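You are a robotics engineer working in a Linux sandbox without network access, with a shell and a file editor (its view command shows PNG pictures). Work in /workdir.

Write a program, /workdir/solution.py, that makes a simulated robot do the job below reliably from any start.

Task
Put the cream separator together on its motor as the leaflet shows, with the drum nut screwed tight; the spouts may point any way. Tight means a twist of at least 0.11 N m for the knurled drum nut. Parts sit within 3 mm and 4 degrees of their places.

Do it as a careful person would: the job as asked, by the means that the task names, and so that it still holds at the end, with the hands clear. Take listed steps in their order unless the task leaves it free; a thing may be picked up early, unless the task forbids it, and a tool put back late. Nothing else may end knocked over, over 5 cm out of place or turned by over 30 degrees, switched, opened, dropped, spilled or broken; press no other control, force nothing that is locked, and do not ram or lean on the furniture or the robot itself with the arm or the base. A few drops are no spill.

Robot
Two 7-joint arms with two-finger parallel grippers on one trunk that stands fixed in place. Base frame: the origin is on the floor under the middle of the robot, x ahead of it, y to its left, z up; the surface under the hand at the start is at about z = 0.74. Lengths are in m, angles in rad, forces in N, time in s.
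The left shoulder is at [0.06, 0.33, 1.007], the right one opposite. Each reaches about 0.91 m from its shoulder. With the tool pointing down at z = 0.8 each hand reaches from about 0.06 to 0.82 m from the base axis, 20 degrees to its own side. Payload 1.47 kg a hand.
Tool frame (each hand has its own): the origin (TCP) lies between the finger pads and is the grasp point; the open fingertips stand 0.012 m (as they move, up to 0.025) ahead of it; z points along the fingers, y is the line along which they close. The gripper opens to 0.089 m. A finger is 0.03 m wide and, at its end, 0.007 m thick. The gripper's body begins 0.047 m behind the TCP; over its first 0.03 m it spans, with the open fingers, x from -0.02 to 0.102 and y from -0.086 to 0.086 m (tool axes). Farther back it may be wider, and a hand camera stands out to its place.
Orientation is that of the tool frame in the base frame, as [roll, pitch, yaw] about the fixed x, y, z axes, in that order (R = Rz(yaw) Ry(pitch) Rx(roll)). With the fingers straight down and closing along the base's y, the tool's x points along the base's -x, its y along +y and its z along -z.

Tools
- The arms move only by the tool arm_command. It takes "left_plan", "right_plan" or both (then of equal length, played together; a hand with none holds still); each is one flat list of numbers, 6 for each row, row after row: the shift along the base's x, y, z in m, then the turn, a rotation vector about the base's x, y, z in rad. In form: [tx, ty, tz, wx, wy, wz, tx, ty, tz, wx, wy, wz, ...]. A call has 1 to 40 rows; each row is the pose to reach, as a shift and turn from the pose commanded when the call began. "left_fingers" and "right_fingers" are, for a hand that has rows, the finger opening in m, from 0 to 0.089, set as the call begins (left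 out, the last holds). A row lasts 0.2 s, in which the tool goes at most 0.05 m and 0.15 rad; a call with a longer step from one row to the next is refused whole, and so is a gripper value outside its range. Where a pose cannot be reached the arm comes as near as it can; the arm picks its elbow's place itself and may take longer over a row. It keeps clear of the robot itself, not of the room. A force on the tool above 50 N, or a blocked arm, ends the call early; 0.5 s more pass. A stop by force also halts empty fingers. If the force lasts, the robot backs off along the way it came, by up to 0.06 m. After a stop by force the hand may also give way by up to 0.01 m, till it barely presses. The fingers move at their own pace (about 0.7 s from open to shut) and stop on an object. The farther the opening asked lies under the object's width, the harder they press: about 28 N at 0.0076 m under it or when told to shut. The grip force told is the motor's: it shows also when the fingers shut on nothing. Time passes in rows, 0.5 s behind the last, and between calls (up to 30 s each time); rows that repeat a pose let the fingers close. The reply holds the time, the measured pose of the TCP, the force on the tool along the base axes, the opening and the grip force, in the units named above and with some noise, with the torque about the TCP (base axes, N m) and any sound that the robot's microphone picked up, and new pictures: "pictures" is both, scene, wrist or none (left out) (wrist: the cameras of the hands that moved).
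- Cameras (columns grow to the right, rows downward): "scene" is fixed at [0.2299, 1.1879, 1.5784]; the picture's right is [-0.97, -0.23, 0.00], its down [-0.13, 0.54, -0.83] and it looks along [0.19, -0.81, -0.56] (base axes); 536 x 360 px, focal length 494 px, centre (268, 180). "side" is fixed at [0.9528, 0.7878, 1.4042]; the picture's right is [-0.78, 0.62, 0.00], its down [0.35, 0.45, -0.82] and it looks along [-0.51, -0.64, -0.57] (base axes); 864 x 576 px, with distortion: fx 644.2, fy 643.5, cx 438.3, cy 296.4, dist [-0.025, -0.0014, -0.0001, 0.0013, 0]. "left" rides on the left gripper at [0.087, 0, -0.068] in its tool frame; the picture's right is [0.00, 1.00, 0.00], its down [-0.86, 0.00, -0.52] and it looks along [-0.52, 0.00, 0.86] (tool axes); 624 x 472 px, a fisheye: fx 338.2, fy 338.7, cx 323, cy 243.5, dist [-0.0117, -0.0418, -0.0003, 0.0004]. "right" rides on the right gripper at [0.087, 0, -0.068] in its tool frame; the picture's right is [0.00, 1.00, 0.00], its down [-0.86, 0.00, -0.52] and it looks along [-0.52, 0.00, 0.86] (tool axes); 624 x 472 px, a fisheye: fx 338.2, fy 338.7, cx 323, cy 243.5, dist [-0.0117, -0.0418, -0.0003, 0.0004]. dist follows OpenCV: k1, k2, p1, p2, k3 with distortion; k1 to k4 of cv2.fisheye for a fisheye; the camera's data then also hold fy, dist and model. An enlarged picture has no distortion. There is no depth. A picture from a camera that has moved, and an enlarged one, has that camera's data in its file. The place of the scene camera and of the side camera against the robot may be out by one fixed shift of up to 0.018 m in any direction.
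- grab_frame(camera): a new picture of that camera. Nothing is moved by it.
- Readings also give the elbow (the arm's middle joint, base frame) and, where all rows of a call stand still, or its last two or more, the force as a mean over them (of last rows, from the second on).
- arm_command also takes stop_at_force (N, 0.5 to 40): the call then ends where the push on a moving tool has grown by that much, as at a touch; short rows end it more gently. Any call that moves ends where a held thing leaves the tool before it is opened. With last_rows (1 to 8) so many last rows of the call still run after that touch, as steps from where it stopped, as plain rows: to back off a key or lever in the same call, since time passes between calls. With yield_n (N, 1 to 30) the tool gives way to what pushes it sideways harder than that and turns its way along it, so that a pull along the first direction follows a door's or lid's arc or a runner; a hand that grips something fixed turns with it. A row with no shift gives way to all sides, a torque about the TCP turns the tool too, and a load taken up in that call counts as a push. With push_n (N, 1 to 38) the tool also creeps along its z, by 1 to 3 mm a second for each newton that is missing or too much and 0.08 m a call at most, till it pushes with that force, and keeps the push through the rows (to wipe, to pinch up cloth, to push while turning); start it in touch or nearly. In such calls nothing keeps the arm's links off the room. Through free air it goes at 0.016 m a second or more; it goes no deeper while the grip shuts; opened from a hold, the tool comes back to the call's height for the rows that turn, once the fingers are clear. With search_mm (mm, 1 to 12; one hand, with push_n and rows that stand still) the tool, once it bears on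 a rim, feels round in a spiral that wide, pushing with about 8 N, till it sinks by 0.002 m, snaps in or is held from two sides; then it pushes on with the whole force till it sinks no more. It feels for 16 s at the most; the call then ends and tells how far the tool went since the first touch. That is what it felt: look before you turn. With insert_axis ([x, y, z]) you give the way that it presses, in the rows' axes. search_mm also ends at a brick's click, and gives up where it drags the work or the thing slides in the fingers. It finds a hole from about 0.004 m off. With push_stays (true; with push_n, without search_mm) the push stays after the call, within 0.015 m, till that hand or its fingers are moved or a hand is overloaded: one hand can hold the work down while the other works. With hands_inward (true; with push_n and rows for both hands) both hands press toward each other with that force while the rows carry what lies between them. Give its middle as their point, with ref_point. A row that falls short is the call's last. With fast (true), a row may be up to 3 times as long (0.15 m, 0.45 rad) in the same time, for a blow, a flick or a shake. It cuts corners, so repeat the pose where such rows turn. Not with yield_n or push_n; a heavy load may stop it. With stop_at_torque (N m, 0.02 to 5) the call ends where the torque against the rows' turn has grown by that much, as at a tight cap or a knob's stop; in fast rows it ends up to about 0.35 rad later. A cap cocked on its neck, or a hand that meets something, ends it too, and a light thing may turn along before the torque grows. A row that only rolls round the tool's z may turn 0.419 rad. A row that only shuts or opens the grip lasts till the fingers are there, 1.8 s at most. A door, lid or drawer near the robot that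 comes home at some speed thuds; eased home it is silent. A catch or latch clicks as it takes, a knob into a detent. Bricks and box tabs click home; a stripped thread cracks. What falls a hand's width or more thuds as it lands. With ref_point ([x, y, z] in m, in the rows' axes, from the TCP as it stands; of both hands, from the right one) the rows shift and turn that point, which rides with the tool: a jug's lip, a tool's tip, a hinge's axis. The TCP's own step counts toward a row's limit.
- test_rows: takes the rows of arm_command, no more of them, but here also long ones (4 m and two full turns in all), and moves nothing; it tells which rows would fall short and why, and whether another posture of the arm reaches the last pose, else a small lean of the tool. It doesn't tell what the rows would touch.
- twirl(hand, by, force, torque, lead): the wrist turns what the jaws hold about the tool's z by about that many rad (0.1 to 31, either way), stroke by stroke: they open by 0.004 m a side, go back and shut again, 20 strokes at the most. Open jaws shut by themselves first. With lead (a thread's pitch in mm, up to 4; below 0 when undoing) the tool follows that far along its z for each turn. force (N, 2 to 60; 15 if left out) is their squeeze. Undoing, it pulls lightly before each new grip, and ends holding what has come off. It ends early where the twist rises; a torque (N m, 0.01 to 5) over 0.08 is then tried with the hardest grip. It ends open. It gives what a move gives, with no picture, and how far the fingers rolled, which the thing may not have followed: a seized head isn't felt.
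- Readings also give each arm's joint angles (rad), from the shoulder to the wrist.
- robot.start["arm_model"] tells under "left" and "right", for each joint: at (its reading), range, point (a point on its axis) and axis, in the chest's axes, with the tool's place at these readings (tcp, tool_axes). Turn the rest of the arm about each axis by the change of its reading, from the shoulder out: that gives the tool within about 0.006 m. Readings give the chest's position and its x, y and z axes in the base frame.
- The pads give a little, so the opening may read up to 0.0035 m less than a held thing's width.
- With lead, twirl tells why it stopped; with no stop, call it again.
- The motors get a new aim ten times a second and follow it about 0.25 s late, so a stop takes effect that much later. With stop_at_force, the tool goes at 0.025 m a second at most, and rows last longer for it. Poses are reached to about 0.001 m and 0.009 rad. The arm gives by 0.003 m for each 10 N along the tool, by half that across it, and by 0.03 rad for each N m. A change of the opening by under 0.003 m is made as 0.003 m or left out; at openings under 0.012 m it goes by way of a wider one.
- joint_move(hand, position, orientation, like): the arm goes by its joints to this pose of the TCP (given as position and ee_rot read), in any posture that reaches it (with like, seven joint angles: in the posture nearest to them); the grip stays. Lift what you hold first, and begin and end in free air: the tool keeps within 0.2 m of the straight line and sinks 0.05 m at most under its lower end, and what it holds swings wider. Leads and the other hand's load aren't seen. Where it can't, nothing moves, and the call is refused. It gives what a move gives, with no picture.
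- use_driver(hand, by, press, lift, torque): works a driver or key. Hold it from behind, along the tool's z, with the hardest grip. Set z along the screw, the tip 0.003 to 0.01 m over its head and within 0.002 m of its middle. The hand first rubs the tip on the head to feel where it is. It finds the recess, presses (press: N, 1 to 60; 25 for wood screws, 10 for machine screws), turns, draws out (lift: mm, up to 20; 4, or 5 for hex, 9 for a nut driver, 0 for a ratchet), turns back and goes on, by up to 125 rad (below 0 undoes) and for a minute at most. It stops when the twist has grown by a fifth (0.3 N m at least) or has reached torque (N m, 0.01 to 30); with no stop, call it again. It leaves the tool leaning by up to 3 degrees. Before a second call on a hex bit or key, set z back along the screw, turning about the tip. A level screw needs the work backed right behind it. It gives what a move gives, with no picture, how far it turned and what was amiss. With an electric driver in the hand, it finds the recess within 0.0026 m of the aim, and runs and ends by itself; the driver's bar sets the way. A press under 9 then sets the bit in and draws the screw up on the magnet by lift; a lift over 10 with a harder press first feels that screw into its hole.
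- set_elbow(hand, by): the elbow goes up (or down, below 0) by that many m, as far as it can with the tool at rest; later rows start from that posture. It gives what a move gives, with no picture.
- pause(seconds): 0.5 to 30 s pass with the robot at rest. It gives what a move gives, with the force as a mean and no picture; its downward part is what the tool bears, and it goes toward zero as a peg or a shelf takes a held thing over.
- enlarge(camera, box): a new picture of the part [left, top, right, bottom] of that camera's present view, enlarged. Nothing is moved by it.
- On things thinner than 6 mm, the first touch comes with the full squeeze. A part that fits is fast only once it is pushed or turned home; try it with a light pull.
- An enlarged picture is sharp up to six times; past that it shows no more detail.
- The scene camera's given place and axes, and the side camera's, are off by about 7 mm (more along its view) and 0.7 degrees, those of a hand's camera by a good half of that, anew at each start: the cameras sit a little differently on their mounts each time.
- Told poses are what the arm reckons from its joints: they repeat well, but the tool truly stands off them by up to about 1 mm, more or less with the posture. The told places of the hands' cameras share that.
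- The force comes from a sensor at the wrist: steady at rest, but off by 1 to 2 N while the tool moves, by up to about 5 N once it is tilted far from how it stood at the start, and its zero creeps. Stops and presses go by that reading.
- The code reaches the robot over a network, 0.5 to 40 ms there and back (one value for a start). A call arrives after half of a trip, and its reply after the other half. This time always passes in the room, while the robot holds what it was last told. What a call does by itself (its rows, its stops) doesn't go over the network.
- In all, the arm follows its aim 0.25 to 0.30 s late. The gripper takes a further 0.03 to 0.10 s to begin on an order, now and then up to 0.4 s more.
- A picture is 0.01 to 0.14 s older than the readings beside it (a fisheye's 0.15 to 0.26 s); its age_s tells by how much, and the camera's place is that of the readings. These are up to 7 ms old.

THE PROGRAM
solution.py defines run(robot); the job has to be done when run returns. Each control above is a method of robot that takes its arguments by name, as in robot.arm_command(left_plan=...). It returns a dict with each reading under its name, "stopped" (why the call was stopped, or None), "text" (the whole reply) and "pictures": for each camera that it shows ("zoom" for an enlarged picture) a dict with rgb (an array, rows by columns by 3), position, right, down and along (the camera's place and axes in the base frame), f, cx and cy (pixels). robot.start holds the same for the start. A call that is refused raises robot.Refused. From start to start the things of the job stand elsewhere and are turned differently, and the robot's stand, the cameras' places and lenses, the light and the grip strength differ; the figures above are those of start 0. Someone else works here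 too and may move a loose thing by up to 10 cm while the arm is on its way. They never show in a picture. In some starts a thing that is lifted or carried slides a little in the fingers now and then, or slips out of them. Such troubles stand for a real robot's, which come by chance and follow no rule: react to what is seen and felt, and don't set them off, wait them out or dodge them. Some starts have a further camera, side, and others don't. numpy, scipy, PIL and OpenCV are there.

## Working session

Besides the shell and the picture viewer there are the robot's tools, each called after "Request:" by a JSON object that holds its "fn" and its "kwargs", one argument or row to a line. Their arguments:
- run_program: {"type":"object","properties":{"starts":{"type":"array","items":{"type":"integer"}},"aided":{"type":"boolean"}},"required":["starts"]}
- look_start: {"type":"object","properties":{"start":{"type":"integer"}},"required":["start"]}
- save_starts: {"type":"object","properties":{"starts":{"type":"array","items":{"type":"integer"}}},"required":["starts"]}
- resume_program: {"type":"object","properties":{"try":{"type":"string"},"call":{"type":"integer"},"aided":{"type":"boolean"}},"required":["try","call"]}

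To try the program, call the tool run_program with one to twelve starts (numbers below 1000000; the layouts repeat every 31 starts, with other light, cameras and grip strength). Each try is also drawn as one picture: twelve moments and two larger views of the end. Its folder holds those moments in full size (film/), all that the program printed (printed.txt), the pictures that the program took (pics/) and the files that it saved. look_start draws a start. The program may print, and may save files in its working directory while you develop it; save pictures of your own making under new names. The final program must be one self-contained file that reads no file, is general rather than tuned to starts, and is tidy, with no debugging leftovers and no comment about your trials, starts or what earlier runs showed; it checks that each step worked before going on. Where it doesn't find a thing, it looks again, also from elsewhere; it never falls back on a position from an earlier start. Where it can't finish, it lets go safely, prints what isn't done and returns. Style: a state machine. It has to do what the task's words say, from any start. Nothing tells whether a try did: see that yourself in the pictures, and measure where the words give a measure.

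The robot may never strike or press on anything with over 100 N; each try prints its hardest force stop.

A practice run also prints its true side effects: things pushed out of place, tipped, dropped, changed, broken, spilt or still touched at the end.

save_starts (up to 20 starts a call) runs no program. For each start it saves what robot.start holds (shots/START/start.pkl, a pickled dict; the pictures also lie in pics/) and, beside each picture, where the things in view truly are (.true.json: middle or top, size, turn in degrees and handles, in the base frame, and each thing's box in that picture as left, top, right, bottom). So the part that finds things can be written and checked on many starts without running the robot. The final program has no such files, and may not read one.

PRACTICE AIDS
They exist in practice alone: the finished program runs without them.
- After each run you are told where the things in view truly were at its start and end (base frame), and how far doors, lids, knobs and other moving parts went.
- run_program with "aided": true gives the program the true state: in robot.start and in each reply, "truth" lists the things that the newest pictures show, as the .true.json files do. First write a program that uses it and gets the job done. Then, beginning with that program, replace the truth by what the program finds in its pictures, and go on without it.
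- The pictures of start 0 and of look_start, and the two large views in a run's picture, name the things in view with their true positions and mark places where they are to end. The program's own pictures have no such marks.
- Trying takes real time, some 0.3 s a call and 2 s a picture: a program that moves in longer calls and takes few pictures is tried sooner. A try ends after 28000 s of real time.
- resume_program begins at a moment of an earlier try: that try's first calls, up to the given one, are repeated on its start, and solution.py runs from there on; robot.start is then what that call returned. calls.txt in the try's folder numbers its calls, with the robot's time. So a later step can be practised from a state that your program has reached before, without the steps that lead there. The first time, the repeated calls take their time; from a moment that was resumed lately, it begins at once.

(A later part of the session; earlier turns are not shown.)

```bash
cd /workdir && ls -la . dev runs && wc -l dev/p*.py dev/dbg.py && cat build.sh
```

```text
.:
total 116
drwxr-xr-x  7 agent agent  4096 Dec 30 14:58 .
drwxr-xr-x 22 root  root   4096 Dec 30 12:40 ..
-rwxr-xr-x  1 agent agent   232 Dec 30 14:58 build.sh
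drwxr-xr-x  2 agent agent  4096 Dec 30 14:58 dev
-rw-r--r--  1 agent agent   781 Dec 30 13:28 mont.py
drwxr-xr-x  2 agent agent  4096 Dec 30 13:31 pics
drwxr-xr-x 11 agent agent  4096 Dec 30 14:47 runs
drwxr-xr-x 34 agent agent  4096 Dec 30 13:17 shots
-rw-r--r--  1 agent agent 72150 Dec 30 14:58 solution.py
drwxr-xr-x  3 agent agent  4096 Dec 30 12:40 start0
-rw-r--r--  1 agent agent   316 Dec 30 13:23 tl.py

dev:
total 248
drwxr-xr-x 2 agent agent  4096 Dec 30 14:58 .
drwxr-xr-x 7 agent agent  4096 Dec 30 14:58 ..
-rw-r--r-- 1 agent agent  2540 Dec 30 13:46 ba.pkl
-rw-r--r-- 1 agent agent  4680 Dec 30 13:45 ba.py
-rw-r--r-- 1 agent agent  3314 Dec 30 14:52 ba2.py
-rw-r--r-- 1 agent agent  3702 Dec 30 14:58 dbg.py
-rw-r--r-- 1 agent agent  1104 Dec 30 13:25 e1.py
-rw-r--r-- 1 agent agent  3117 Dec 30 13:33 e2.py
-rw-r--r-- 1 agent agent  3604 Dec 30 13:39 e3.py
-rw-r--r-- 1 agent agent  4312 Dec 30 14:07 e4.py
-rw-r--r-- 1 agent agent  1967 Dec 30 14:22 e5.py
-rw-r--r-- 1 agent agent  1059 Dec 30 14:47 e6.py
-rw-r--r-- 1 agent agent  1204 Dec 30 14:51 fitprof.py
-rw-r--r-- 1 agent agent  1530 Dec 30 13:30 geo.py
-rw-r--r-- 1 agent agent  1051 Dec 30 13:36 handpics.py
-rw-r--r-- 1 agent agent  3108 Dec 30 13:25 lib.py
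-rw-r--r-- 1 agent agent  4375 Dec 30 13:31 measure.py
-rw-r--r-- 1 agent agent  1049 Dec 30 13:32 ortho.py
-rw-r--r-- 1 agent agent 25957 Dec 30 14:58 p1_vision.py
-rw-r--r-- 1 agent agent  9713 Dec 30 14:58 p2_arm.py
-rw-r--r-- 1 agent agent 16940 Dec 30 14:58 p3_bench.py
-rw-r--r-- 1 agent agent 15838 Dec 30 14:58 p4_job.py
-rw-r--r-- 1 agent agent 68448 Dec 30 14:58 sol.py
-rw-r--r-- 1 agent agent  1276 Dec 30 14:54 t_cal.py
-rw-r--r-- 1 agent agent  1356 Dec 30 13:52 t_col.py
-rw-r--r-- 1 agent agent   534 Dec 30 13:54 t_lay.py
-rw-r--r-- 1 agent agent  3064 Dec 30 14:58 t_plan.py
-rw-r--r-- 1 agent agent  1909 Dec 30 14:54 t_sweep.py

runs:
total 44
drwxr-xr-x 11 agent agent 4096 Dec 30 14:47 .
drwxr-xr-x  7 agent agent 4096 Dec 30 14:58 ..
drwxr-xr-x  4 agent agent 4096 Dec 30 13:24 003_start0
drwxr-xr-x  4 agent agent 4096 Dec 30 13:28 004_start0
drwxr-xr-x  4 agent agent 4096 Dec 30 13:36 005_start0
drwxr-xr-x  4 agent agent 4096 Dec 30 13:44 006_start0
drwxr-xr-x  4 agent agent 4096 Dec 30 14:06 007_start0
drwxr-xr-x  4 agent agent 4096 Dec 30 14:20 008_start0
drwxr-xr-x  4 agent agent 4096 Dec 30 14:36 009_start0
drwxr-xr-x  4 agent agent 4096 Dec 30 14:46 010_start0
drwxr-xr-x  4 agent agent 4096 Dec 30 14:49 011_start0
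  548 dev/p1_vision.py
  223 dev/p2_arm.py
  335 dev/p3_bench.py
  349 dev/p4_job.py
   55 dev/dbg.py
 1510 total
#!/bin/sh
cd /workdir; cat dev/p1_vision.py dev/p2_arm.py dev/p3_bench.py dev/p4_job.py > dev/sol.py
if [ "$1" = final ]; then cp dev/sol.py solution.py; else cat dev/sol.py dev/dbg.py > solution.py; fi
python3 -c "import solution"
```

```bash
cd /workdir && cat dev/p1_vision.py
```

```text
"""Puts the cream separator together on its motor, in the order of the leaflet.

Every part is a body of revolution.  The hand cameras find the parts by the
edges of their profiles, and a state machine picks, carries, seats and checks
them one by one.  Lengths are in metres and angles in radians unless marked.
"""
import itertools
from dataclasses import dataclass

import cv2
import numpy as np
from scipy import ndimage, optimize
from scipy.spatial.transform import Rotation

MM = 0.001
TABLE = 0.74
UP = np.array([0.0, 0.0, 1.0])
CELL, TILE = 2.5 * MM, 24       # the search grid on the table, and the cells to a tile's side
SURE = 0.5                      # share of its edges that a picture shows of a body that is there
PIPE_HEIGHT = 17 * MM           # of a pipe's middle over its spout's foot


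def unit(v):
    return v / np.linalg.norm(v, axis=-1, keepdims=True)


def turn(vector):
    return Rotation.from_rotvec(vector).as_matrix()


def heading(angle):
    return np.array([np.cos(angle), np.sin(angle), 0.0])


def apart(a, b):
    """Distance of two points as seen from above."""
    return float(np.hypot(a[0] - b[0], a[1] - b[1]))


def grid(*axes):
    return np.stack(np.meshgrid(*axes, indexing="ij"), -1).reshape(-1, len(axes))


def span(reach, step):
    n = int(np.ceil(reach / step - 1e-9))
    return np.arange(-n, n + 1) * step


# ------------------------------------------------------------------ shapes

class Shape:
    """A body of revolution.  The profile, as (radius, height) in mm, runs up
    the outside and down the inside; `soft` names its corners that are round,
    and `pipe` is how far a pipe reaches out from its axis."""

    def __init__(self, name, tint, profile, soft=(), pipe=0):
        self.name, self.tint, self.soft, self.pipe = name, tint, soft, pipe * MM
        self.profile = np.array(profile, float) * MM
        self.radius, self.height = self.profile.max(0)
        step = np.diff(self.profile, axis=0)
        self.normals = unit(np.c_[step[:, 1], -step[:, 0]])

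    def outline(self, eye, spacing):
        """Points and tangents of the edges seen from `eye`, in its own frame."""
        points, tangents = [], []
        far, toward = np.hypot(eye[0], eye[1]) + 1e-9, np.arctan2(eye[1], eye[0])
        for i, (r, z) in enumerate(self.profile):
            a = np.linspace(0, 2 * np.pi, int(2 * np.pi * r / spacing), endpoint=False) + i
            if i in self.soft:
                before, after = (n[0] * (far * np.cos(a - toward) - r) + n[1] * (eye[2] - z)
                                 for n in (self.normals[i - 1], self.normals[i]))
                a = a[before * after < 0]
            points.append(np.c_[r * np.cos(a), r * np.sin(a), np.full(len(a), z)])
            tangents.append(np.c_[-np.sin(a), np.cos(a), np.zeros(len(a))])
        for low, high, n in zip(self.profile, self.profile[1:], self.normals):
            count = int(np.linalg.norm(high - low) / spacing)
            if n[0] < 0.1 or count == 0:
                continue
            grazing = (n[0] * low[0] - n[1] * (eye[2] - low[1])) / (n[0] * far)
            if abs(grazing) < 1:
                r, z = (low + np.outer((np.arange(count) + 0.5) / count, high - low)).T
                for a in toward + np.arccos(grazing) * np.array([1, -1]):
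                    points.append(np.outer(r, heading(a)) + np.outer(z, UP))
                    along = unit((high - low)[0] * heading(a) + (high - low)[1] * UP)
                    tangents.append(np.tile(along, (count, 1)))
        points, tangents = np.vstack(points), np.vstack(tangents)
        seen = ~self.hides(points, eye)
        return points[seen], tangents[seen]

    def hides(self, points, eye):
        """Which of the points this body hides from `eye`, in its own frame."""
        d = unit(eye - points)
        hidden = np.zeros(len(points), bool)
        for (r1, z1), (r2, z2) in zip(self.profile, self.profile[1:]):
            if z1 == z2:
                t = (z1 - points[:, 2]) / (d[:, 2] + 1e-12)
                r = np.hypot(*(points[:, :2] + t[:, None] * d[:, :2]).T)
                hidden |= (t > 0.4 * MM) & (r > min(r1, r2)) & (r < max(r1, r2))
                continue
            slope = (r2 - r1) / (z2 - z1)
            r = r1 + slope * (points[:, 2] - z1)
            a = d[:, 0] ** 2 + d[:, 1] ** 2 - (slope * d[:, 2]) ** 2 + 1e-12
            b = (points[:, :2] * d[:, :2]).sum(1) - r * slope * d[:, 2]
            square = b * b - a * ((points[:, :2] ** 2).sum(1) - r * r)
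            for sign in (1, -1):
                t = (sign * np.sqrt(np.maximum(square, 0)) - b) / a
                z = points[:, 2] + t * d[:, 2]
                hidden |= (square > 0) & (t > 0.4 * MM) & (z > min(z1, z2)) & (z < max(z1, z2))
        return hidden

    def skin(self, count=16):
        """Points spread over the faces, in its own frame."""
        area = (self.profile[:-1, 0] + self.profile[1:, 0]) \
            * np.linalg.norm(np.diff(self.profile, axis=0), axis=1)
        total = np.r_[0, np.cumsum(area)]
        share = (np.arange(count * count) + 0.5) / count ** 2 * total[-1]
        r, z = (np.interp(share, total, column) for column in self.profile.T)
        a = np.arange(len(r)) * 2.4
        return np.c_[r * np.cos(a), r * np.sin(a), z]


MOTOR = Shape("motor", "pale", [
    (77, 0), (77, 6), (77.5, 12), (69.2, 48), (67, 55.4), (61, 60), (53, 60.3), (53, 92),
    (48.5, 92), (47, 90.4), (47, 60), (12, 60), (12, 64), (5, 64), (5, 84), (3.2, 88), (0, 88)],
    soft=(1, 2, 3, 4, 5, 14))
BRACKETS = np.array([(86, 28), (104, 9)]) * MM      # reach and height of the motor's feet
BASE = Shape("drum base", "pale", [
    (0, 0), (36, 0), (36, 7.4), (32.2, 8.2), (12.5, 8.6), (12.5, 23.8), (11.7, 24.7), (9, 24.7),
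    (9.1, 73.8), (7.5, 75.7), (0, 75.7)], soft=(7,))
CONE = Shape("drum cone", "pale", [
    (12, 15.5), (30.7, 0), (13, 17.4), (13, 23), (12.2, 24.2), (10.6, 24.2), (9.5, 23.2),
    (9.5, 15.2)])
HOOD = Shape("drum hood", "pale", [
    (35.6, 0), (35.6, 29), (15.5, 49.1), (15.5, 56), (14.7, 57.1), (10.6, 57.1), (9.5, 56.1),
    (9.5, 48.3)])
NUT = Shape("drum nut", "yellow", [
    (15.7, 0), (15.7, 12), (15, 13), (10.5, 13), (9.5, 12), (9.5, 1)])
SKIM = Shape("skim milk spout", "blue", [
    (58, 6.5), (58, 32), (56, 32), (55, 30.7), (55, 9), (41.5, 9), (41.3, 19), (39, 18.8),
    (39, 6)], pipe=125)
CREAM = Shape("cream spout", "yellow", [
    (58, 6.5), (58, 32), (56, 32), (55, 30.7), (55, 9), (31.5, 9), (31.3, 19), (29, 18.8),
    (29, 6)], pipe=107)
CHAMBER = Shape("float chamber", "pale", [
    (58, 6), (58, 10), (36.3, 10), (36.1, 34), (33.8, 34), (33, 32.6), (33, 10), (2.8, 10)])
FLOAT = Shape("float", "red", [(0, 0), (28.3, 0), (28.5, 11.6), (27, 13.1), (0, 13.1)])
HOPPER = Shape("milk hopper", "pale", [
    (41, 7), (75.1, 35.4), (75.1, 58), (73.8, 58), (73.8, 36.6), (40, 9.6), (10.8, 9.6),
    (10.2, 25.6), (7, 25.6), (5.8, 23.7), (5.8, 10)])
PLUG = Shape("hopper plug", "black", [
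    (0, 0), (3.2, 0), (4.9, 2.3), (4.9, 14.5), (8, 14.5), (8, 18), (4.4, 18), (4.4, 45.5),
    (9, 45.5), (11, 47.7), (11, 61), (10.3, 62.5), (8.2, 64), (0, 64)],
    soft=(1, 2, 3, 6, 7, 8, 9, 10, 11, 12))
BLOCK = Shape("round block", "wood", [(24, 0), (24, 19), (23.2, 20), (6.7, 20), (5.7, 19), (5.7, 5)])

# Bounds on redness, blueness and brightness, each as a logarithm against the table's.
TINTS = {"pale": ((-0.7, -0.25, -0.7), (0.0, 0.35, 1.5)),
         "yellow": ((-0.5, -1.8, -0.9), (0.25, -0.25, 1.5)),
         "blue": ((-1.3, 0.2, -0.9), (-0.3, 0.9, 1.0)),
         "red": ((0.05, -0.3, -0.2), (1.2, 0.35, 1.5)),
         "black": ((-0.6, -0.3, -2.0), (0.3, 0.35, -0.25)),
         "wood": ((-0.4, -0.35, -0.2), (-0.05, 0.05, 0.8))}


@dataclass(eq=False)
class Body:
    """A shape somewhere: `foot` is the lower end of its axis."""
    shape: Shape
    foot: np.ndarray
    axis: np.ndarray = None
    score: float = 0.0
    pipe: float = None

    def __post_init__(self):
        self.foot = np.array(self.foot, float)
        self.axis = UP if self.axis is None else unit(np.array(self.axis, float))

    @property
    def frame(self):
        x = unit(np.cross(np.eye(3)[np.argmin(np.abs(self.axis))], self.axis))
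        return np.c_[x, np.cross(self.axis, x), self.axis]

    @property
    def tilt(self):
        return float(np.arccos(np.clip(self.axis[2], -1, 1)))

    def at(self, height):
        return self.foot + self.axis * height

    def moved(self, shift, twist=np.zeros(3), pivot=np.zeros(3)):
        rotation = turn(twist)
        return Body(self.shape, pivot + shift + rotation @ (self.foot - pivot),
                    rotation @ self.axis, self.score, self.pipe)

    def outline(self, eye, spacing):
        frame = self.frame
        points, tangents = self.shape.outline((eye - self.foot) @ frame, spacing)
        return self.foot + points @ frame.T, tangents @ frame.T

    def hides(self, points, eye):
        frame = self.frame
        return self.shape.hides((points - self.foot) @ frame, (eye - self.foot) @ frame)

    def rings(self, count=24):
        a = np.linspace(0, 2 * np.pi, count, endpoint=False)
        own = [np.c_[r * np.cos(a), r * np.sin(a), np.full(count, z)] for r, z in self.shape.profile]
        return self.foot + np.vstack(own) @ self.frame.T


# ------------------------------------------------------------------ pictures

def fingertip(opening):
    """How far the fingertips stand ahead of the TCP."""
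    return np.sqrt(0.055 ** 2 - (opening / 2 - 0.0085) ** 2) - 0.0297


def hand_boxes(opening):
    """Corners (low, high) in the tool frame of what a hand's camera sees of the hand."""
    w, tip = opening / 2, fingertip(opening)
    boxes = [((-0.03, -0.055, -0.15), (0.03, 0.055, -0.046))]
    for x, near, far, back, front in ((0.017, -0.001, 0.009, 0.042, -0.001),
                                      (0.011, 0.0, 0.017, 0.042, 0.007),
                                      (0.016, -0.01, 0.045, 0.11, 0.038)):
        boxes.append(((-x, w + near, tip - back), (x, w + far, tip - front)))
        boxes.append(((-x, -w - far, tip - back), (x, -w - near, tip - front)))
    return np.array(boxes)


class View:
    """A picture from a hand's camera.  `mount` corrects the told place of the
    camera: a shift and a turn in the camera's own axes."""
    BINS = 8

    def __init__(self, picture, tool, opening, mount):
        self.picture, self.tool, self.opening = picture, tool, opening
        self.f, self.fy = picture["f"], picture.get("fy", picture["f"])
        self.middle = np.array([picture["cx"], picture["cy"]])
        self.fisheye = picture["dist"] if picture.get("model") == "fisheye" else None
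        self.remount(mount)
        self.rgb = picture["rgb"]
        self.size = np.array(self.rgb.shape[1::-1])
        self.tone = cv2.GaussianBlur(np.sqrt(self.rgb.astype(np.float32) + 4), (0, 0), 0.7)
        self.dx, self.dy = (cv2.Sobel(self.tone, cv2.CV_32F, i, 1 - i) / 8 for i in (1, 0))
        self.grain = 0.02 + float(np.median(np.linalg.norm(self.dx, axis=2)))
        self.maps = {}

    def remount(self, mount):
        axes = np.array([self.picture[k] for k in ("right", "down", "along")], float).T
        self.eye = self.picture["position"] + axes @ mount[:3]
        self.axes = axes @ turn(mount[3:])

    def project(self, points):
        c = (np.atleast_2d(points) - self.eye) @ self.axes
        if self.fisheye is None:
            scale = 1 / np.maximum(c[:, 2], 1e-3)
        else:
            r = np.hypot(c[:, 0], c[:, 1]) + 1e-9
            t = np.arctan2(r, c[:, 2])
            bent = t * np.polyval([*self.fisheye[::-1], 1], t * t)
            scale = np.where(t < 1.25, bent, 10) / r
        return self.middle + c[:, :2] * scale[:, None] * [self.f, self.fy]

    def pixel(self, point):
        """How much a pixel covers at a point."""
        return np.linalg.norm(point - self.eye) / self.f

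    def shows(self, points, pixels):
        """Which points lie in the picture and are not behind the hand."""
        good = ((pixels > 3) & (pixels < self.size - 4)).all(1)
        if self.fisheye is not None:
            good &= np.linalg.norm(pixels - self.middle, axis=1) < 0.92 * self.f
        position, axes = self.tool
        eye = (self.eye - position) @ axes
        rays = (points - position) @ axes - eye + 1e-12
        for box in hand_boxes(self.opening):
            t = (box[:, None] - eye) / rays
            enter, leave = t.min(0).max(1), t.max(0).min(1)
            good &= ~((enter < leave) & (enter < 1) & (leave > 0))
        return good

    def edges(self, body, spacing, others=()):
        """The body's visible edge points, their pixels and their normals there,
        and what share of its outline they are."""
        points, tangents = body.outline(self.eye, spacing)
        pixels = self.project(points)
        along = unit(self.project(points + 0.1 * MM * tangents) - pixels + 1e-12)
        good = self.shows(points, pixels)
        for other in others:
            good &= ~other.hides(points, self.eye)
        normals = np.c_[-along[:, 1], along[:, 0]]
        return points[good], pixels[good], normals[good], good.sum() / max(len(good), 1)

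    def edge_maps(self, slack):
        """For each direction, how much an edge across it lies within `slack` pixels."""
        slack = int(round(slack))
        if 0 not in self.maps:
            angles = np.arange(self.BINS) * np.pi / self.BINS
            slopes = [np.linalg.norm(self.dx * np.cos(a) + self.dy * np.sin(a), axis=2)
                      .astype(np.float32) for a in angles]
            maps = []
            for k, slope in enumerate(slopes):
                crest = slope - 0.6 * slopes[k - self.BINS // 2] \
                    - 0.5 * cv2.blur(slope, (9, 9)) - 0.5 * self.grain
                crest = np.maximum(crest, 0)
                maps.append(crest / (crest + 1.5 * self.grain))
            self.maps[0] = np.array(maps, np.float32)
        if slack not in self.maps:
            disc = cv2.getStructuringElement(cv2.MORPH_ELLIPSE, (2 * slack + 1,) * 2)
            self.maps[slack] = np.array([
                cv2.blur(cv2.dilate(m, disc), (slack | 1,) * 2) for m in self.maps[0]])
        return self.maps[slack]

    def match(self, pixels, normals, slack):
        """Edge strength at pixels (..., n, 2) whose edges have these normals (n, 2)."""
        bins = np.round(np.arctan2(normals[:, 1], normals[:, 0]) / np.pi * self.BINS).astype(int)
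        u = np.clip((pixels + 0.5).astype(np.int32), 0, self.size - 1)
        return self.edge_maps(slack)[bins % self.BINS, u[..., 1], u[..., 0]]

    def nearest_edges(self, pixels, normals, width):
        """How far along each normal the likeliest edge lies, and how sure that is."""
        s = span(2 * width + 1.5, 0.5)
        along = np.c_[normals[:, 1], -normals[:, 0]]
        line = 0
        for k in (-1.5, 0, 1.5):
            q = ((pixels + k * along)[:, None] + s[:, None] * normals[:, None]).astype(np.float32)
            line = line + cv2.remap(self.tone, q[..., 0], q[..., 1], cv2.INTER_LINEAR,
                                    borderMode=cv2.BORDER_REPLICATE) / 3
        slope = np.linalg.norm(line[:, 4:] - line[:, :-4], axis=2) / 2
        before, here, after, s = slope[:, :-2], slope[:, 1:-1], slope[:, 2:], s[3:-3]
        peak = np.maximum(here - self.grain, 0) * ((here > before) & (here >= after))
        sure = peak / (peak + 3 * self.grain) * np.exp(-0.5 * (s / width) ** 2)
        best = (np.arange(len(pixels)), sure.argmax(1))
        bend = np.maximum(2 * here[best] - before[best] - after[best], 1e-6)
        return s[best[1]] + np.clip(0.25 * (after[best] - before[best]) / bend, -0.25, 0.25), sure[best]

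    def sample(self, image, points):
        u = np.clip((self.project(points) + 0.5).astype(int), 0, self.size - 1)
        return image[u[:, 1], u[:, 0]]

    def tints(self, points):
        """Redness, blueness and brightness at the points, as logarithms."""
        r, g, b = 2 * np.log(self.sample(self.tone, points)).T
        return np.c_[r - g, b - g, np.maximum(np.maximum(r, g), b)]

    def sees(self, points, others=()):
        good = self.shows(points, self.project(points))
        for other in others:
            good &= ~other.hides(points, self.eye)
        return good

    def cover(self, bodies):
        """The pixels that the bodies take up."""
        mask = np.zeros(self.rgb.shape[:2], np.uint8)
        for body in bodies:
            pixels = np.clip(self.project(body.rings()), -4000, 4000)
            cv2.fillConvexPoly(mask, cv2.convexHull(pixels.astype(np.int32)), 1)
        return mask


# ------------------------------------------------------------------ finding and fitting

def flow(view, points, moves, pivot):
    """Pixel motion (n, 2, k) of the points for each of the moves (k, 6)."""
    here, tiny = view.project(points), 1e-3
    return np.stack([(view.project(points + tiny * (m[:3] + np.cross(m[3:], points - pivot))) - here)
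                     / tiny for m in moves], -1)


def rate(view, body, others=()):
    """How well the picture bears out the body (0 to 1), and how much of it is in view."""
    pixel = view.pixel(body.foot)
    _, pixels, normals, share = view.edges(body, max(3 * pixel, 1 * MM), others)
    if len(pixels) < 8:
        return 0.0, 0.0
    return float(view.match(pixels, normals, 1).mean()), share


def scan(view, body, moves, pivot, others=()):
    """Tries poses on ever finer grids.  Each of the moves (k, 6), a shift and a
    turn about the pivot, is as large as the pose may be off in that way."""
    spacing = max(body.shape.radius / 14, 2 * view.pixel(body.foot))
    for _ in range(6):
        points, pixels, normals, _ = view.edges(body, spacing, others)
        if len(points) < 8:
            break
        motion = flow(view, points, moves, pivot)
        slopes = np.einsum("nik,ni->nk", motion, normals)
        squares, mix = np.linalg.eigh(slopes.T @ slopes / len(slopes))
        moves, motion, reach = mix.T @ moves, motion @ mix, np.sqrt(2 * np.abs(squares)) + 1e-6
        step = 1.0
        while np.prod(2 * np.round(reach / step) + 1) > 5000:
            step *= 1.2
        amounts = grid(*[span(step * np.round(r / step), step) / r for r in reach])
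        spots = pixels + (amounts @ motion.reshape(-1, len(moves)).T).reshape(len(amounts), -1, 2)
        scores = view.match(spots, normals, max(0.6 * step, 1)).mean(1) - 0.005 * (amounts ** 2).sum(1)
        body = body.moved(*np.split(amounts[scores.argmax()] @ moves, 2), pivot)
        if step == 1:
            break
        moves = moves * np.minimum(1, 2 * step / reach)[:, None]
    return body


def refine(view, body, moves, pivot, others=(), widths=(3, 2, 1.5, 1.2, 1)):
    """Pulls the body's edges onto those of the picture.  Each of the moves (k, 6)
    is as large as the pose may be expected to be off in that way."""
    total = np.zeros(len(moves))
    for width in widths:
        spacing = max(3 * view.pixel(body.foot), 0.7 * MM)
        points, pixels, normals, _ = view.edges(body, spacing, others)
        if len(points) < 8:
            break
        gaps, sure = view.nearest_edges(pixels, normals, width)
        slopes = np.einsum("nik,ni->nk", flow(view, points, moves, pivot), normals)
        step = np.zeros(len(moves))
        for _ in range(3):
            weight = 0.1 * sure / (1 + ((gaps - slopes @ step) / (0.6 * width)) ** 2)
            step = np.linalg.solve(slopes.T @ (slopes * weight[:, None]) + np.eye(len(moves)),
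                                   slopes.T @ (gaps * weight) - total)
        total += step
        body = body.moved(*np.split(step @ moves, 2), pivot)
    body = body.moved(np.zeros(3))
    body.score = rate(view, body, others)[0]
    return body


def fit(view, body, moves, pivot, others=()):
    return refine(view, scan(view, body, moves, pivot, others), moves, pivot, others)


def locate(view, body, reach, others=(), rise=0.7 * MM, lean=0.0):
    """The body near where it is expected: within `reach` sideways, `rise` up or
    down, and `lean` of its bearing."""
    doubt = np.array([reach, reach, rise, lean, lean, 0])
    return fit(view, body, np.diag(doubt)[doubt > 0], body.at(body.shape.height / 2), others)


def sweep(views, body, corner, where, known):
    """Scores of the body when set down at the marked points of a grid on the table."""
    offsets = (grid(np.arange(TILE), np.arange(TILE)) - (TILE - 1) / 2) * CELL
    sums, weights = np.zeros((2,) + where.shape)
    tiles = np.argwhere(where.reshape(len(where) // TILE, TILE, -1, TILE).any((1, 3)))
    for view in views:
        free = (1 - view.cover(known)) * open_pixels(view)
        score, weight = np.zeros((2,) + sums.shape)
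        for i, j in tiles:
            middle = corner + (np.array([i, j]) * TILE + (TILE - 1) / 2) * CELL
            there = body.moved(np.r_[middle - body.foot[:2], 0])
            pixel = view.pixel(there.foot)
            around = view.project(there.foot)[0]
            if pixel > 2 * MM or (around < -40).any() or (around > view.size + 40).any():
                continue
            points, tangents = there.outline(view.eye, max(body.shape.radius / 5, 3 * MM))
            pixels = view.project(points)
            along = unit(view.project(points + 0.1 * MM * tangents) - pixels + 1e-12)
            motion = flow(view, points, np.eye(6)[:2], there.foot)
            spots = pixels + (offsets @ motion.reshape(-1, 2).T).reshape(len(offsets), -1, 2)
            u = np.clip((spots + 0.5).astype(np.int32), 0, view.size - 1)
            good = free[u[..., 1], u[..., 0]]
            strength = view.match(spots, np.c_[-along[:, 1], along[:, 0]], max(1.3 * MM / pixel, 1))
            cell = np.s_[i * TILE:(i + 1) * TILE, j * TILE:(j + 1) * TILE]
            share = good.mean(1)
            score[cell] = ((strength * good).mean(1) / np.maximum(share, 0.7)).reshape(TILE, TILE)
            weight[cell] = (share ** 3 * (MM / pixel) ** 3).reshape(TILE, TILE)
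        sums += ndimage.maximum_filter(score, 3) * weight
        weights += weight
    return where * sums / np.maximum(weights, 0.1)


def table_tint(view, around, radii):
    points = np.array([[*around[:2], TABLE]]) + np.vstack(
        [r * heading(a) for r in radii for a in np.arange(40) * np.pi / 20])
    good = view.sees(points)
    return np.median(view.tints(points[good] if good.any() else points), 0)


def own_tint(view, body, others=()):
    points = body.foot + body.shape.skin() @ body.frame.T
    good = view.sees(points, [body, *others])
    return np.median(view.tints(points[good] if good.any() else points), 0)


def has_tint(view, body, others=()):
    """Whether a whole picture shows the body's colour there."""
    table = table_tint(view, body.foot, body.shape.radius + np.array([0.015, 0.03, 0.045]))
    low, high = TINTS[body.shape.tint]
    tint = own_tint(view, body, others) - table
    return bool(((tint > low) & (tint < high)).all())


def pipe_bearing(view, body, others=()):
    """Which way a spout's pipe points, from where its colour goes on outside the ring."""
    own = own_tint(view, body, others)[:2]
    angles, radii = np.arange(120) * np.pi / 60, np.linspace(0.075, body.shape.pipe - 0.005, 8)
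    points = body.at(PIPE_HEIGHT) + np.vstack([np.outer(radii, heading(a)) for a in angles])
    alike = np.exp(-((view.tints(points)[:, :2] - own) ** 2).sum(1) / 0.35 ** 2)
    alike = (alike * view.sees(points, [body, *others])).reshape(len(angles), -1).mean(1)
    alike = ndimage.gaussian_filter1d(alike, 1.5, mode="wrap")
    return float(angles[alike.argmax()]), float(alike.max())


def calibrate(views, motor):
    """The camera's mount, and the motor's place as this arm reckons it, from
    enlarged pictures of the motor taken from several sides and heights."""
    seen = [locate(view, motor, 16 * MM, rise=7 * MM, lean=0.01) for view in views]
    good = [(view, body) for view, body in zip(views, seen) if body.score > SURE]
    if len(good) < 4:
        return None
    views, seen = zip(*good)
    doubt = np.array([4, 4, 4, 7, 7, 7, 15, 15]) * MM
    guess = np.zeros(8)
    for width in (2, 2, 1.5):
        marks = []
        for view, body in zip(views, seen):
            points, pixels, normals, _ = view.edges(body, 5 * view.pixel(body.foot))
            gaps, sure = view.nearest_edges(pixels, normals, width)
            marks.append((points - body.foot, pixels + gaps[:, None] * normals, normals * sure[:, None]))

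        def misses(guess):
            out = [3 * guess / doubt]
            for view, (points, pixels, normals) in zip(views, marks):
                view.remount(guess[:6])
                there = view.project(motor.foot + [*guess[6:], 0] + points)
                out.append(((there - pixels) * normals).sum(1))
            return np.concatenate(out)

        guess = optimize.least_squares(misses, guess, x_scale=doubt, loss="soft_l1", f_scale=2).x
        misses(guess)
        found = motor.moved(np.r_[guess[6:], 0])
        seen = [refine(view, found, np.eye(6)[:3] * MM, found.foot, widths=(5, 3, 2)) for view in views]
    return guess[:6], found.foot


def open_pixels(view):
    """The pixels that look past the hand."""
    if "open" not in view.maps:
        mask = np.zeros(view.rgb.shape[:2], np.uint8)
        mask[3:-3, 3:-3] = 1
        if view.fisheye is not None:
            rows, columns = np.indices(mask.shape)
            mask[np.hypot(columns - view.middle[0], rows - view.middle[1]) > 0.92 * view.f] = 0
        position, axes = view.tool
        for box in hand_boxes(view.opening):
            points = grid(*np.linspace(*box, 6).T) @ axes.T + position
            points = points[unit(points - view.eye) @ view.axes[:, 2] > 0.35]
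            if len(points) > 2:
                cv2.fillConvexPoly(mask, cv2.convexHull(view.project(points).astype(np.int32)), 0)
        view.maps["open"] = mask
    return view.maps["open"]
```

```bash
cd /workdir && cat dev/p2_arm.py
```

```text
# ------------------------------------------------------------------ arms

PADS = 14


class Trouble(Exception):
    """A step did not go as it should."""


def attitude(phi, lean=0.0):
    """Tool axes with the camera on the side `phi` and the fingers leaning that way."""
    c, s = np.cos(lean), np.sin(lean)
    out = heading(phi)
    return np.c_[c * out + s * UP, -heading(phi + np.pi / 2), s * out - c * UP]


def camera_side(axes):
    return np.arctan2(axes[0, 1], -axes[1, 1])


def wrapped(angle):
    return (angle + np.pi) % (2 * np.pi) - np.pi


def righting(axis, onto=UP):
    """The least turn that takes `axis` onto another direction."""
    cross = np.cross(axis, onto)
    size = np.linalg.norm(cross) + 1e-12
    return turn(cross / size * np.arctan2(size, axis @ onto))


def hand_balls(opening):
    """The hand as balls in the tool frame; the first PADS of them are the pads."""
    w, tip = opening / 2, fingertip(opening)
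    finger = [(x, w + 0.0035, tip - 0.005, 0.006) for x in (-0.011, 0, 0.011)] \
        + [(x, w + 0.006, tip - back, 0.010) for x in (-0.007, 0.007) for back in (0.018, 0.033)] \
        + [(0, w + 0.012, tip - 0.05, 0.017), (0, w + 0.024, -0.055, 0.018), (0, 0.04, -0.078, 0.022)]
    balls = [(x, side * y, z, r) for x, y, z, r in finger for side in (1, -1)]
    balls += [(0, y, -0.075, 0.032) for y in (-0.022, 0.022)]
    balls += [(0, y, z, 0.044) for y in (-0.01, 0.01) for z in (-0.11, -0.145)]
    balls += [(0, 0, z, 0.048) for z in (-0.185, -0.225, -0.26)]
    balls += [(-0.042, 0, -0.102, 0.024), (0.056, 0, -0.105, 0.018), (0.093, 0, -0.085, 0.025)]
    return np.c_[balls, np.zeros(len(balls))]


class Chain:
    """The kinematics of an arm, kept in the posture with the elbow over the
    line from the shoulder to the wrist."""
    FREE = [0, 1, 3, 4, 5, 6]

    def __init__(self, model, chest):
        self.zero, self.points = np.array(model["at"]), np.array(model["point"])
        self.lines, self.limits = unit(np.array(model["axis"])), np.array(model["range"])
        self.tcp, self.tool = np.array(model["tcp"]), np.array(model["tool_axes"]).T
        self.chest = np.array(chest)
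        self.shoulder = self.chest + self.points[0]
        self.cross = np.array([np.cross(np.eye(3), line) for line in self.lines])

    def forward(self, joints):
        """The tool's place and axes, and a point and the direction of each joint's axis."""
        by = (joints - self.zero)[:, None, None]
        turns = np.eye(3) + np.sin(by) * self.cross + (1 - np.cos(by)) * self.cross @ self.cross
        axes, origin, points, lines = np.eye(3), self.chest, [], []
        for rotation, point, line in zip(turns, self.points, self.lines):
            points.append(axes @ point + origin)
            lines.append(axes @ line)
            origin, axes = origin + axes @ (point - rotation @ point), axes @ rotation
        return axes @ self.tcp + origin, axes @ self.tool, np.array(points), np.array(lines)

    def bearing(self, point):
        return np.arctan2(point[1] - self.shoulder[1], point[0] - self.shoulder[0])

    def solve(self, position, axes):
        """Joint angles for a pose, or None."""
        bearing, sense = self.bearing(position), self.lines[0, 2]
        roll = wrapped(bearing - camera_side(axes))
        seeds = [(0.3, 1.7, 0, 1.0, sense * roll)]
        if axes[2, 2] > -0.6:
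            seeds = [(0.3, 2.3, forearm, wrist, roll) for forearm, wrist in
                     ((0, -0.8), (1.3, 1.0), (-1.3, 1.0)) for roll in (0, 1.6, -1.6)]
        for shoulder, *rest in seeds:
            joints = self.descend(np.array([sense * bearing, shoulder, 0, *rest]), position, axes)
            if joints is not None and 0.8 < joints[3] < 2.8 \
                    and ((joints > self.limits[:, 0] + 0.15) & (joints < self.limits[:, 1] - 0.15)).all():
                return joints
        return None

    def descend(self, joints, position, axes):
        for _ in range(14):
            place, tool, points, lines = self.forward(joints)
            error = np.r_[position - place, 0.3 * Rotation.from_matrix(axes @ tool.T).as_rotvec()]
            if np.abs(error).max() < 0.3 * MM:
                return joints
            slopes = np.c_[np.cross(lines, place - points), 0.3 * lines][self.FREE]
            step = np.linalg.solve(slopes @ slopes.T + 1e-4 * np.eye(6), slopes @ error)
            joints[self.FREE] += step * min(1, 0.5 / np.abs(step).max())
        return None

    def balls(self, joints, opening, load=None):
        """Hand and arm as rows of x, y, z, radius and the radius of a flat disc
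        about that ball.  `load` holds more such rows, in the tool frame."""
        position, axes, points, lines = self.forward(joints)
        balls = hand_balls(opening) if load is None else np.vstack([hand_balls(opening), load])
        balls[:, :3] = position + balls[:, :3] @ axes.T
        elbow, wrist = points[3], points[4]
        back = lines[4] * np.sign(lines[4] @ (elbow - wrist))
        return np.vstack([balls, [*elbow, 0.07, 0], [*(elbow + self.shoulder) / 2, 0.07, 0],
                          *([*wrist + t * back, 0.055, 0] for t in np.arange(6) * 0.065)])


class Link:
    """The robot and its latest readings."""

    def __init__(self, robot):
        self.robot, self.readings = robot, robot.start

    def call(self, control, **arguments):
        try:
            reply = getattr(self.robot, control)(**arguments)
        except self.robot.Refused as refusal:
            raise Trouble(f"{control} was refused: {refusal}") from None
        self.readings = {**self.readings, **reply}
        return reply


class Arm:
    """One arm with its fingers and its camera.  The two arms reckon places a
    little differently, so each keeps its own place of the motor."""

    def __init__(self, link, side):
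        self.link, self.side = link, side
        start = link.readings
        self.chain = Chain(start["arm_model"][side], start["chest position"])
        self.mount = np.zeros(6)
        self.lens = start["pictures"][side]
        self.lens_pose = self.position, self.axes
        self.motor = None
        self.settled = True

    def reading(self, name):
        return np.array(self.link.readings[f"{self.side}_{name}"], float)

    @property
    def position(self):
        return self.reading("position")

    @property
    def axes(self):
        return Rotation.from_euler("xyz", self.reading("ee_rot")).as_matrix()

    @property
    def opening(self):
        return float(self.reading("opening"))

    @property
    def joints(self):
        return self.reading("joint angles")

    def jump(self, position, axes, joints):
        """Goes through free air by the joints.  Returns why it stopped, or None."""
        self.settled = False
        angles = Rotation.from_matrix(axes).as_euler("xyz")
        return self.link.call("joint_move", hand=self.side, position=position.tolist(),
                              orientation=angles.tolist(), like=joints.tolist())["stopped"]

    def rows(self, rows, **options):
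        self.settled = False
        options[f"{self.side}_plan"] = np.ravel(rows).astype(float).tolist()
        return self.link.call("arm_command", **options)["stopped"]

    def slide(self, position, axes=None, step=0.03, **options):
        """Goes in a straight line.  Returns why it stopped, or None."""
        twist = np.zeros(3) if axes is None else Rotation.from_matrix(axes @ self.axes.T).as_rotvec()
        shift = position - self.position
        count = int(np.ceil(max(np.linalg.norm(shift) / step, np.linalg.norm(twist) / 0.12, 1)))
        count = min(count, 40)
        return self.rows(np.outer(np.arange(1, count + 1) / count, np.r_[shift, twist]), **options)

    def fingers(self, opening):
        self.rows(np.zeros(6), **{f"{self.side}_fingers": float(np.clip(opening, 0, 0.089))})

    def twirl(self, by, torque, lead):
        """Turns what the jaws hold, stroke by stroke.  Returns why it stopped, or None."""
        self.settled = False
        return self.link.call("twirl", hand=self.side, by=by, force=15, torque=torque, lead=lead)["stopped"]

    def force(self):
        self.settle()
        return self.reading("force")

    def settle(self):
        if not self.settled:
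            self.link.call("pause", seconds=0.5)
            self.settled = True

    def told_lens(self, position, axes):
        """The camera's data for a pose of the tool."""
        rotation = axes @ self.lens_pose[1].T
        lens = {**self.lens, **{k: rotation @ self.lens[k] for k in ("right", "down", "along")}}
        lens["position"] = position + rotation @ (self.lens["position"] - self.lens_pose[0])
        return lens

    def view(self, picture):
        return View(picture, (self.position, self.axes), self.opening, self.mount)

    def look(self):
        """The whole picture of the hand's camera."""
        self.settle()
        return self.view(self.link.call("grab_frame", camera=self.side)["pictures"][self.side])

    def zoom(self, points, margin):
        """An enlarged picture that shows these points and a margin round them."""
        self.settle()
        whole = self.view(self.told_lens(self.position, self.axes))
        pixels = np.clip(whole.project(points), 0, whole.size)
        middle = (pixels.min(0) + pixels.max(0)) / 2
        half = np.ptp(pixels, axis=0).max() / 2 + margin / whole.pixel(points.mean(0))
        half = np.clip(half, 55, whole.size.min() / 2)
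        middle = np.clip(middle, half, whole.size - half)
        box = np.r_[middle - half, middle + half].astype(int).tolist()
        return self.view(self.link.call("enlarge", camera=self.side, box=box)["pictures"]["zoom"])
```

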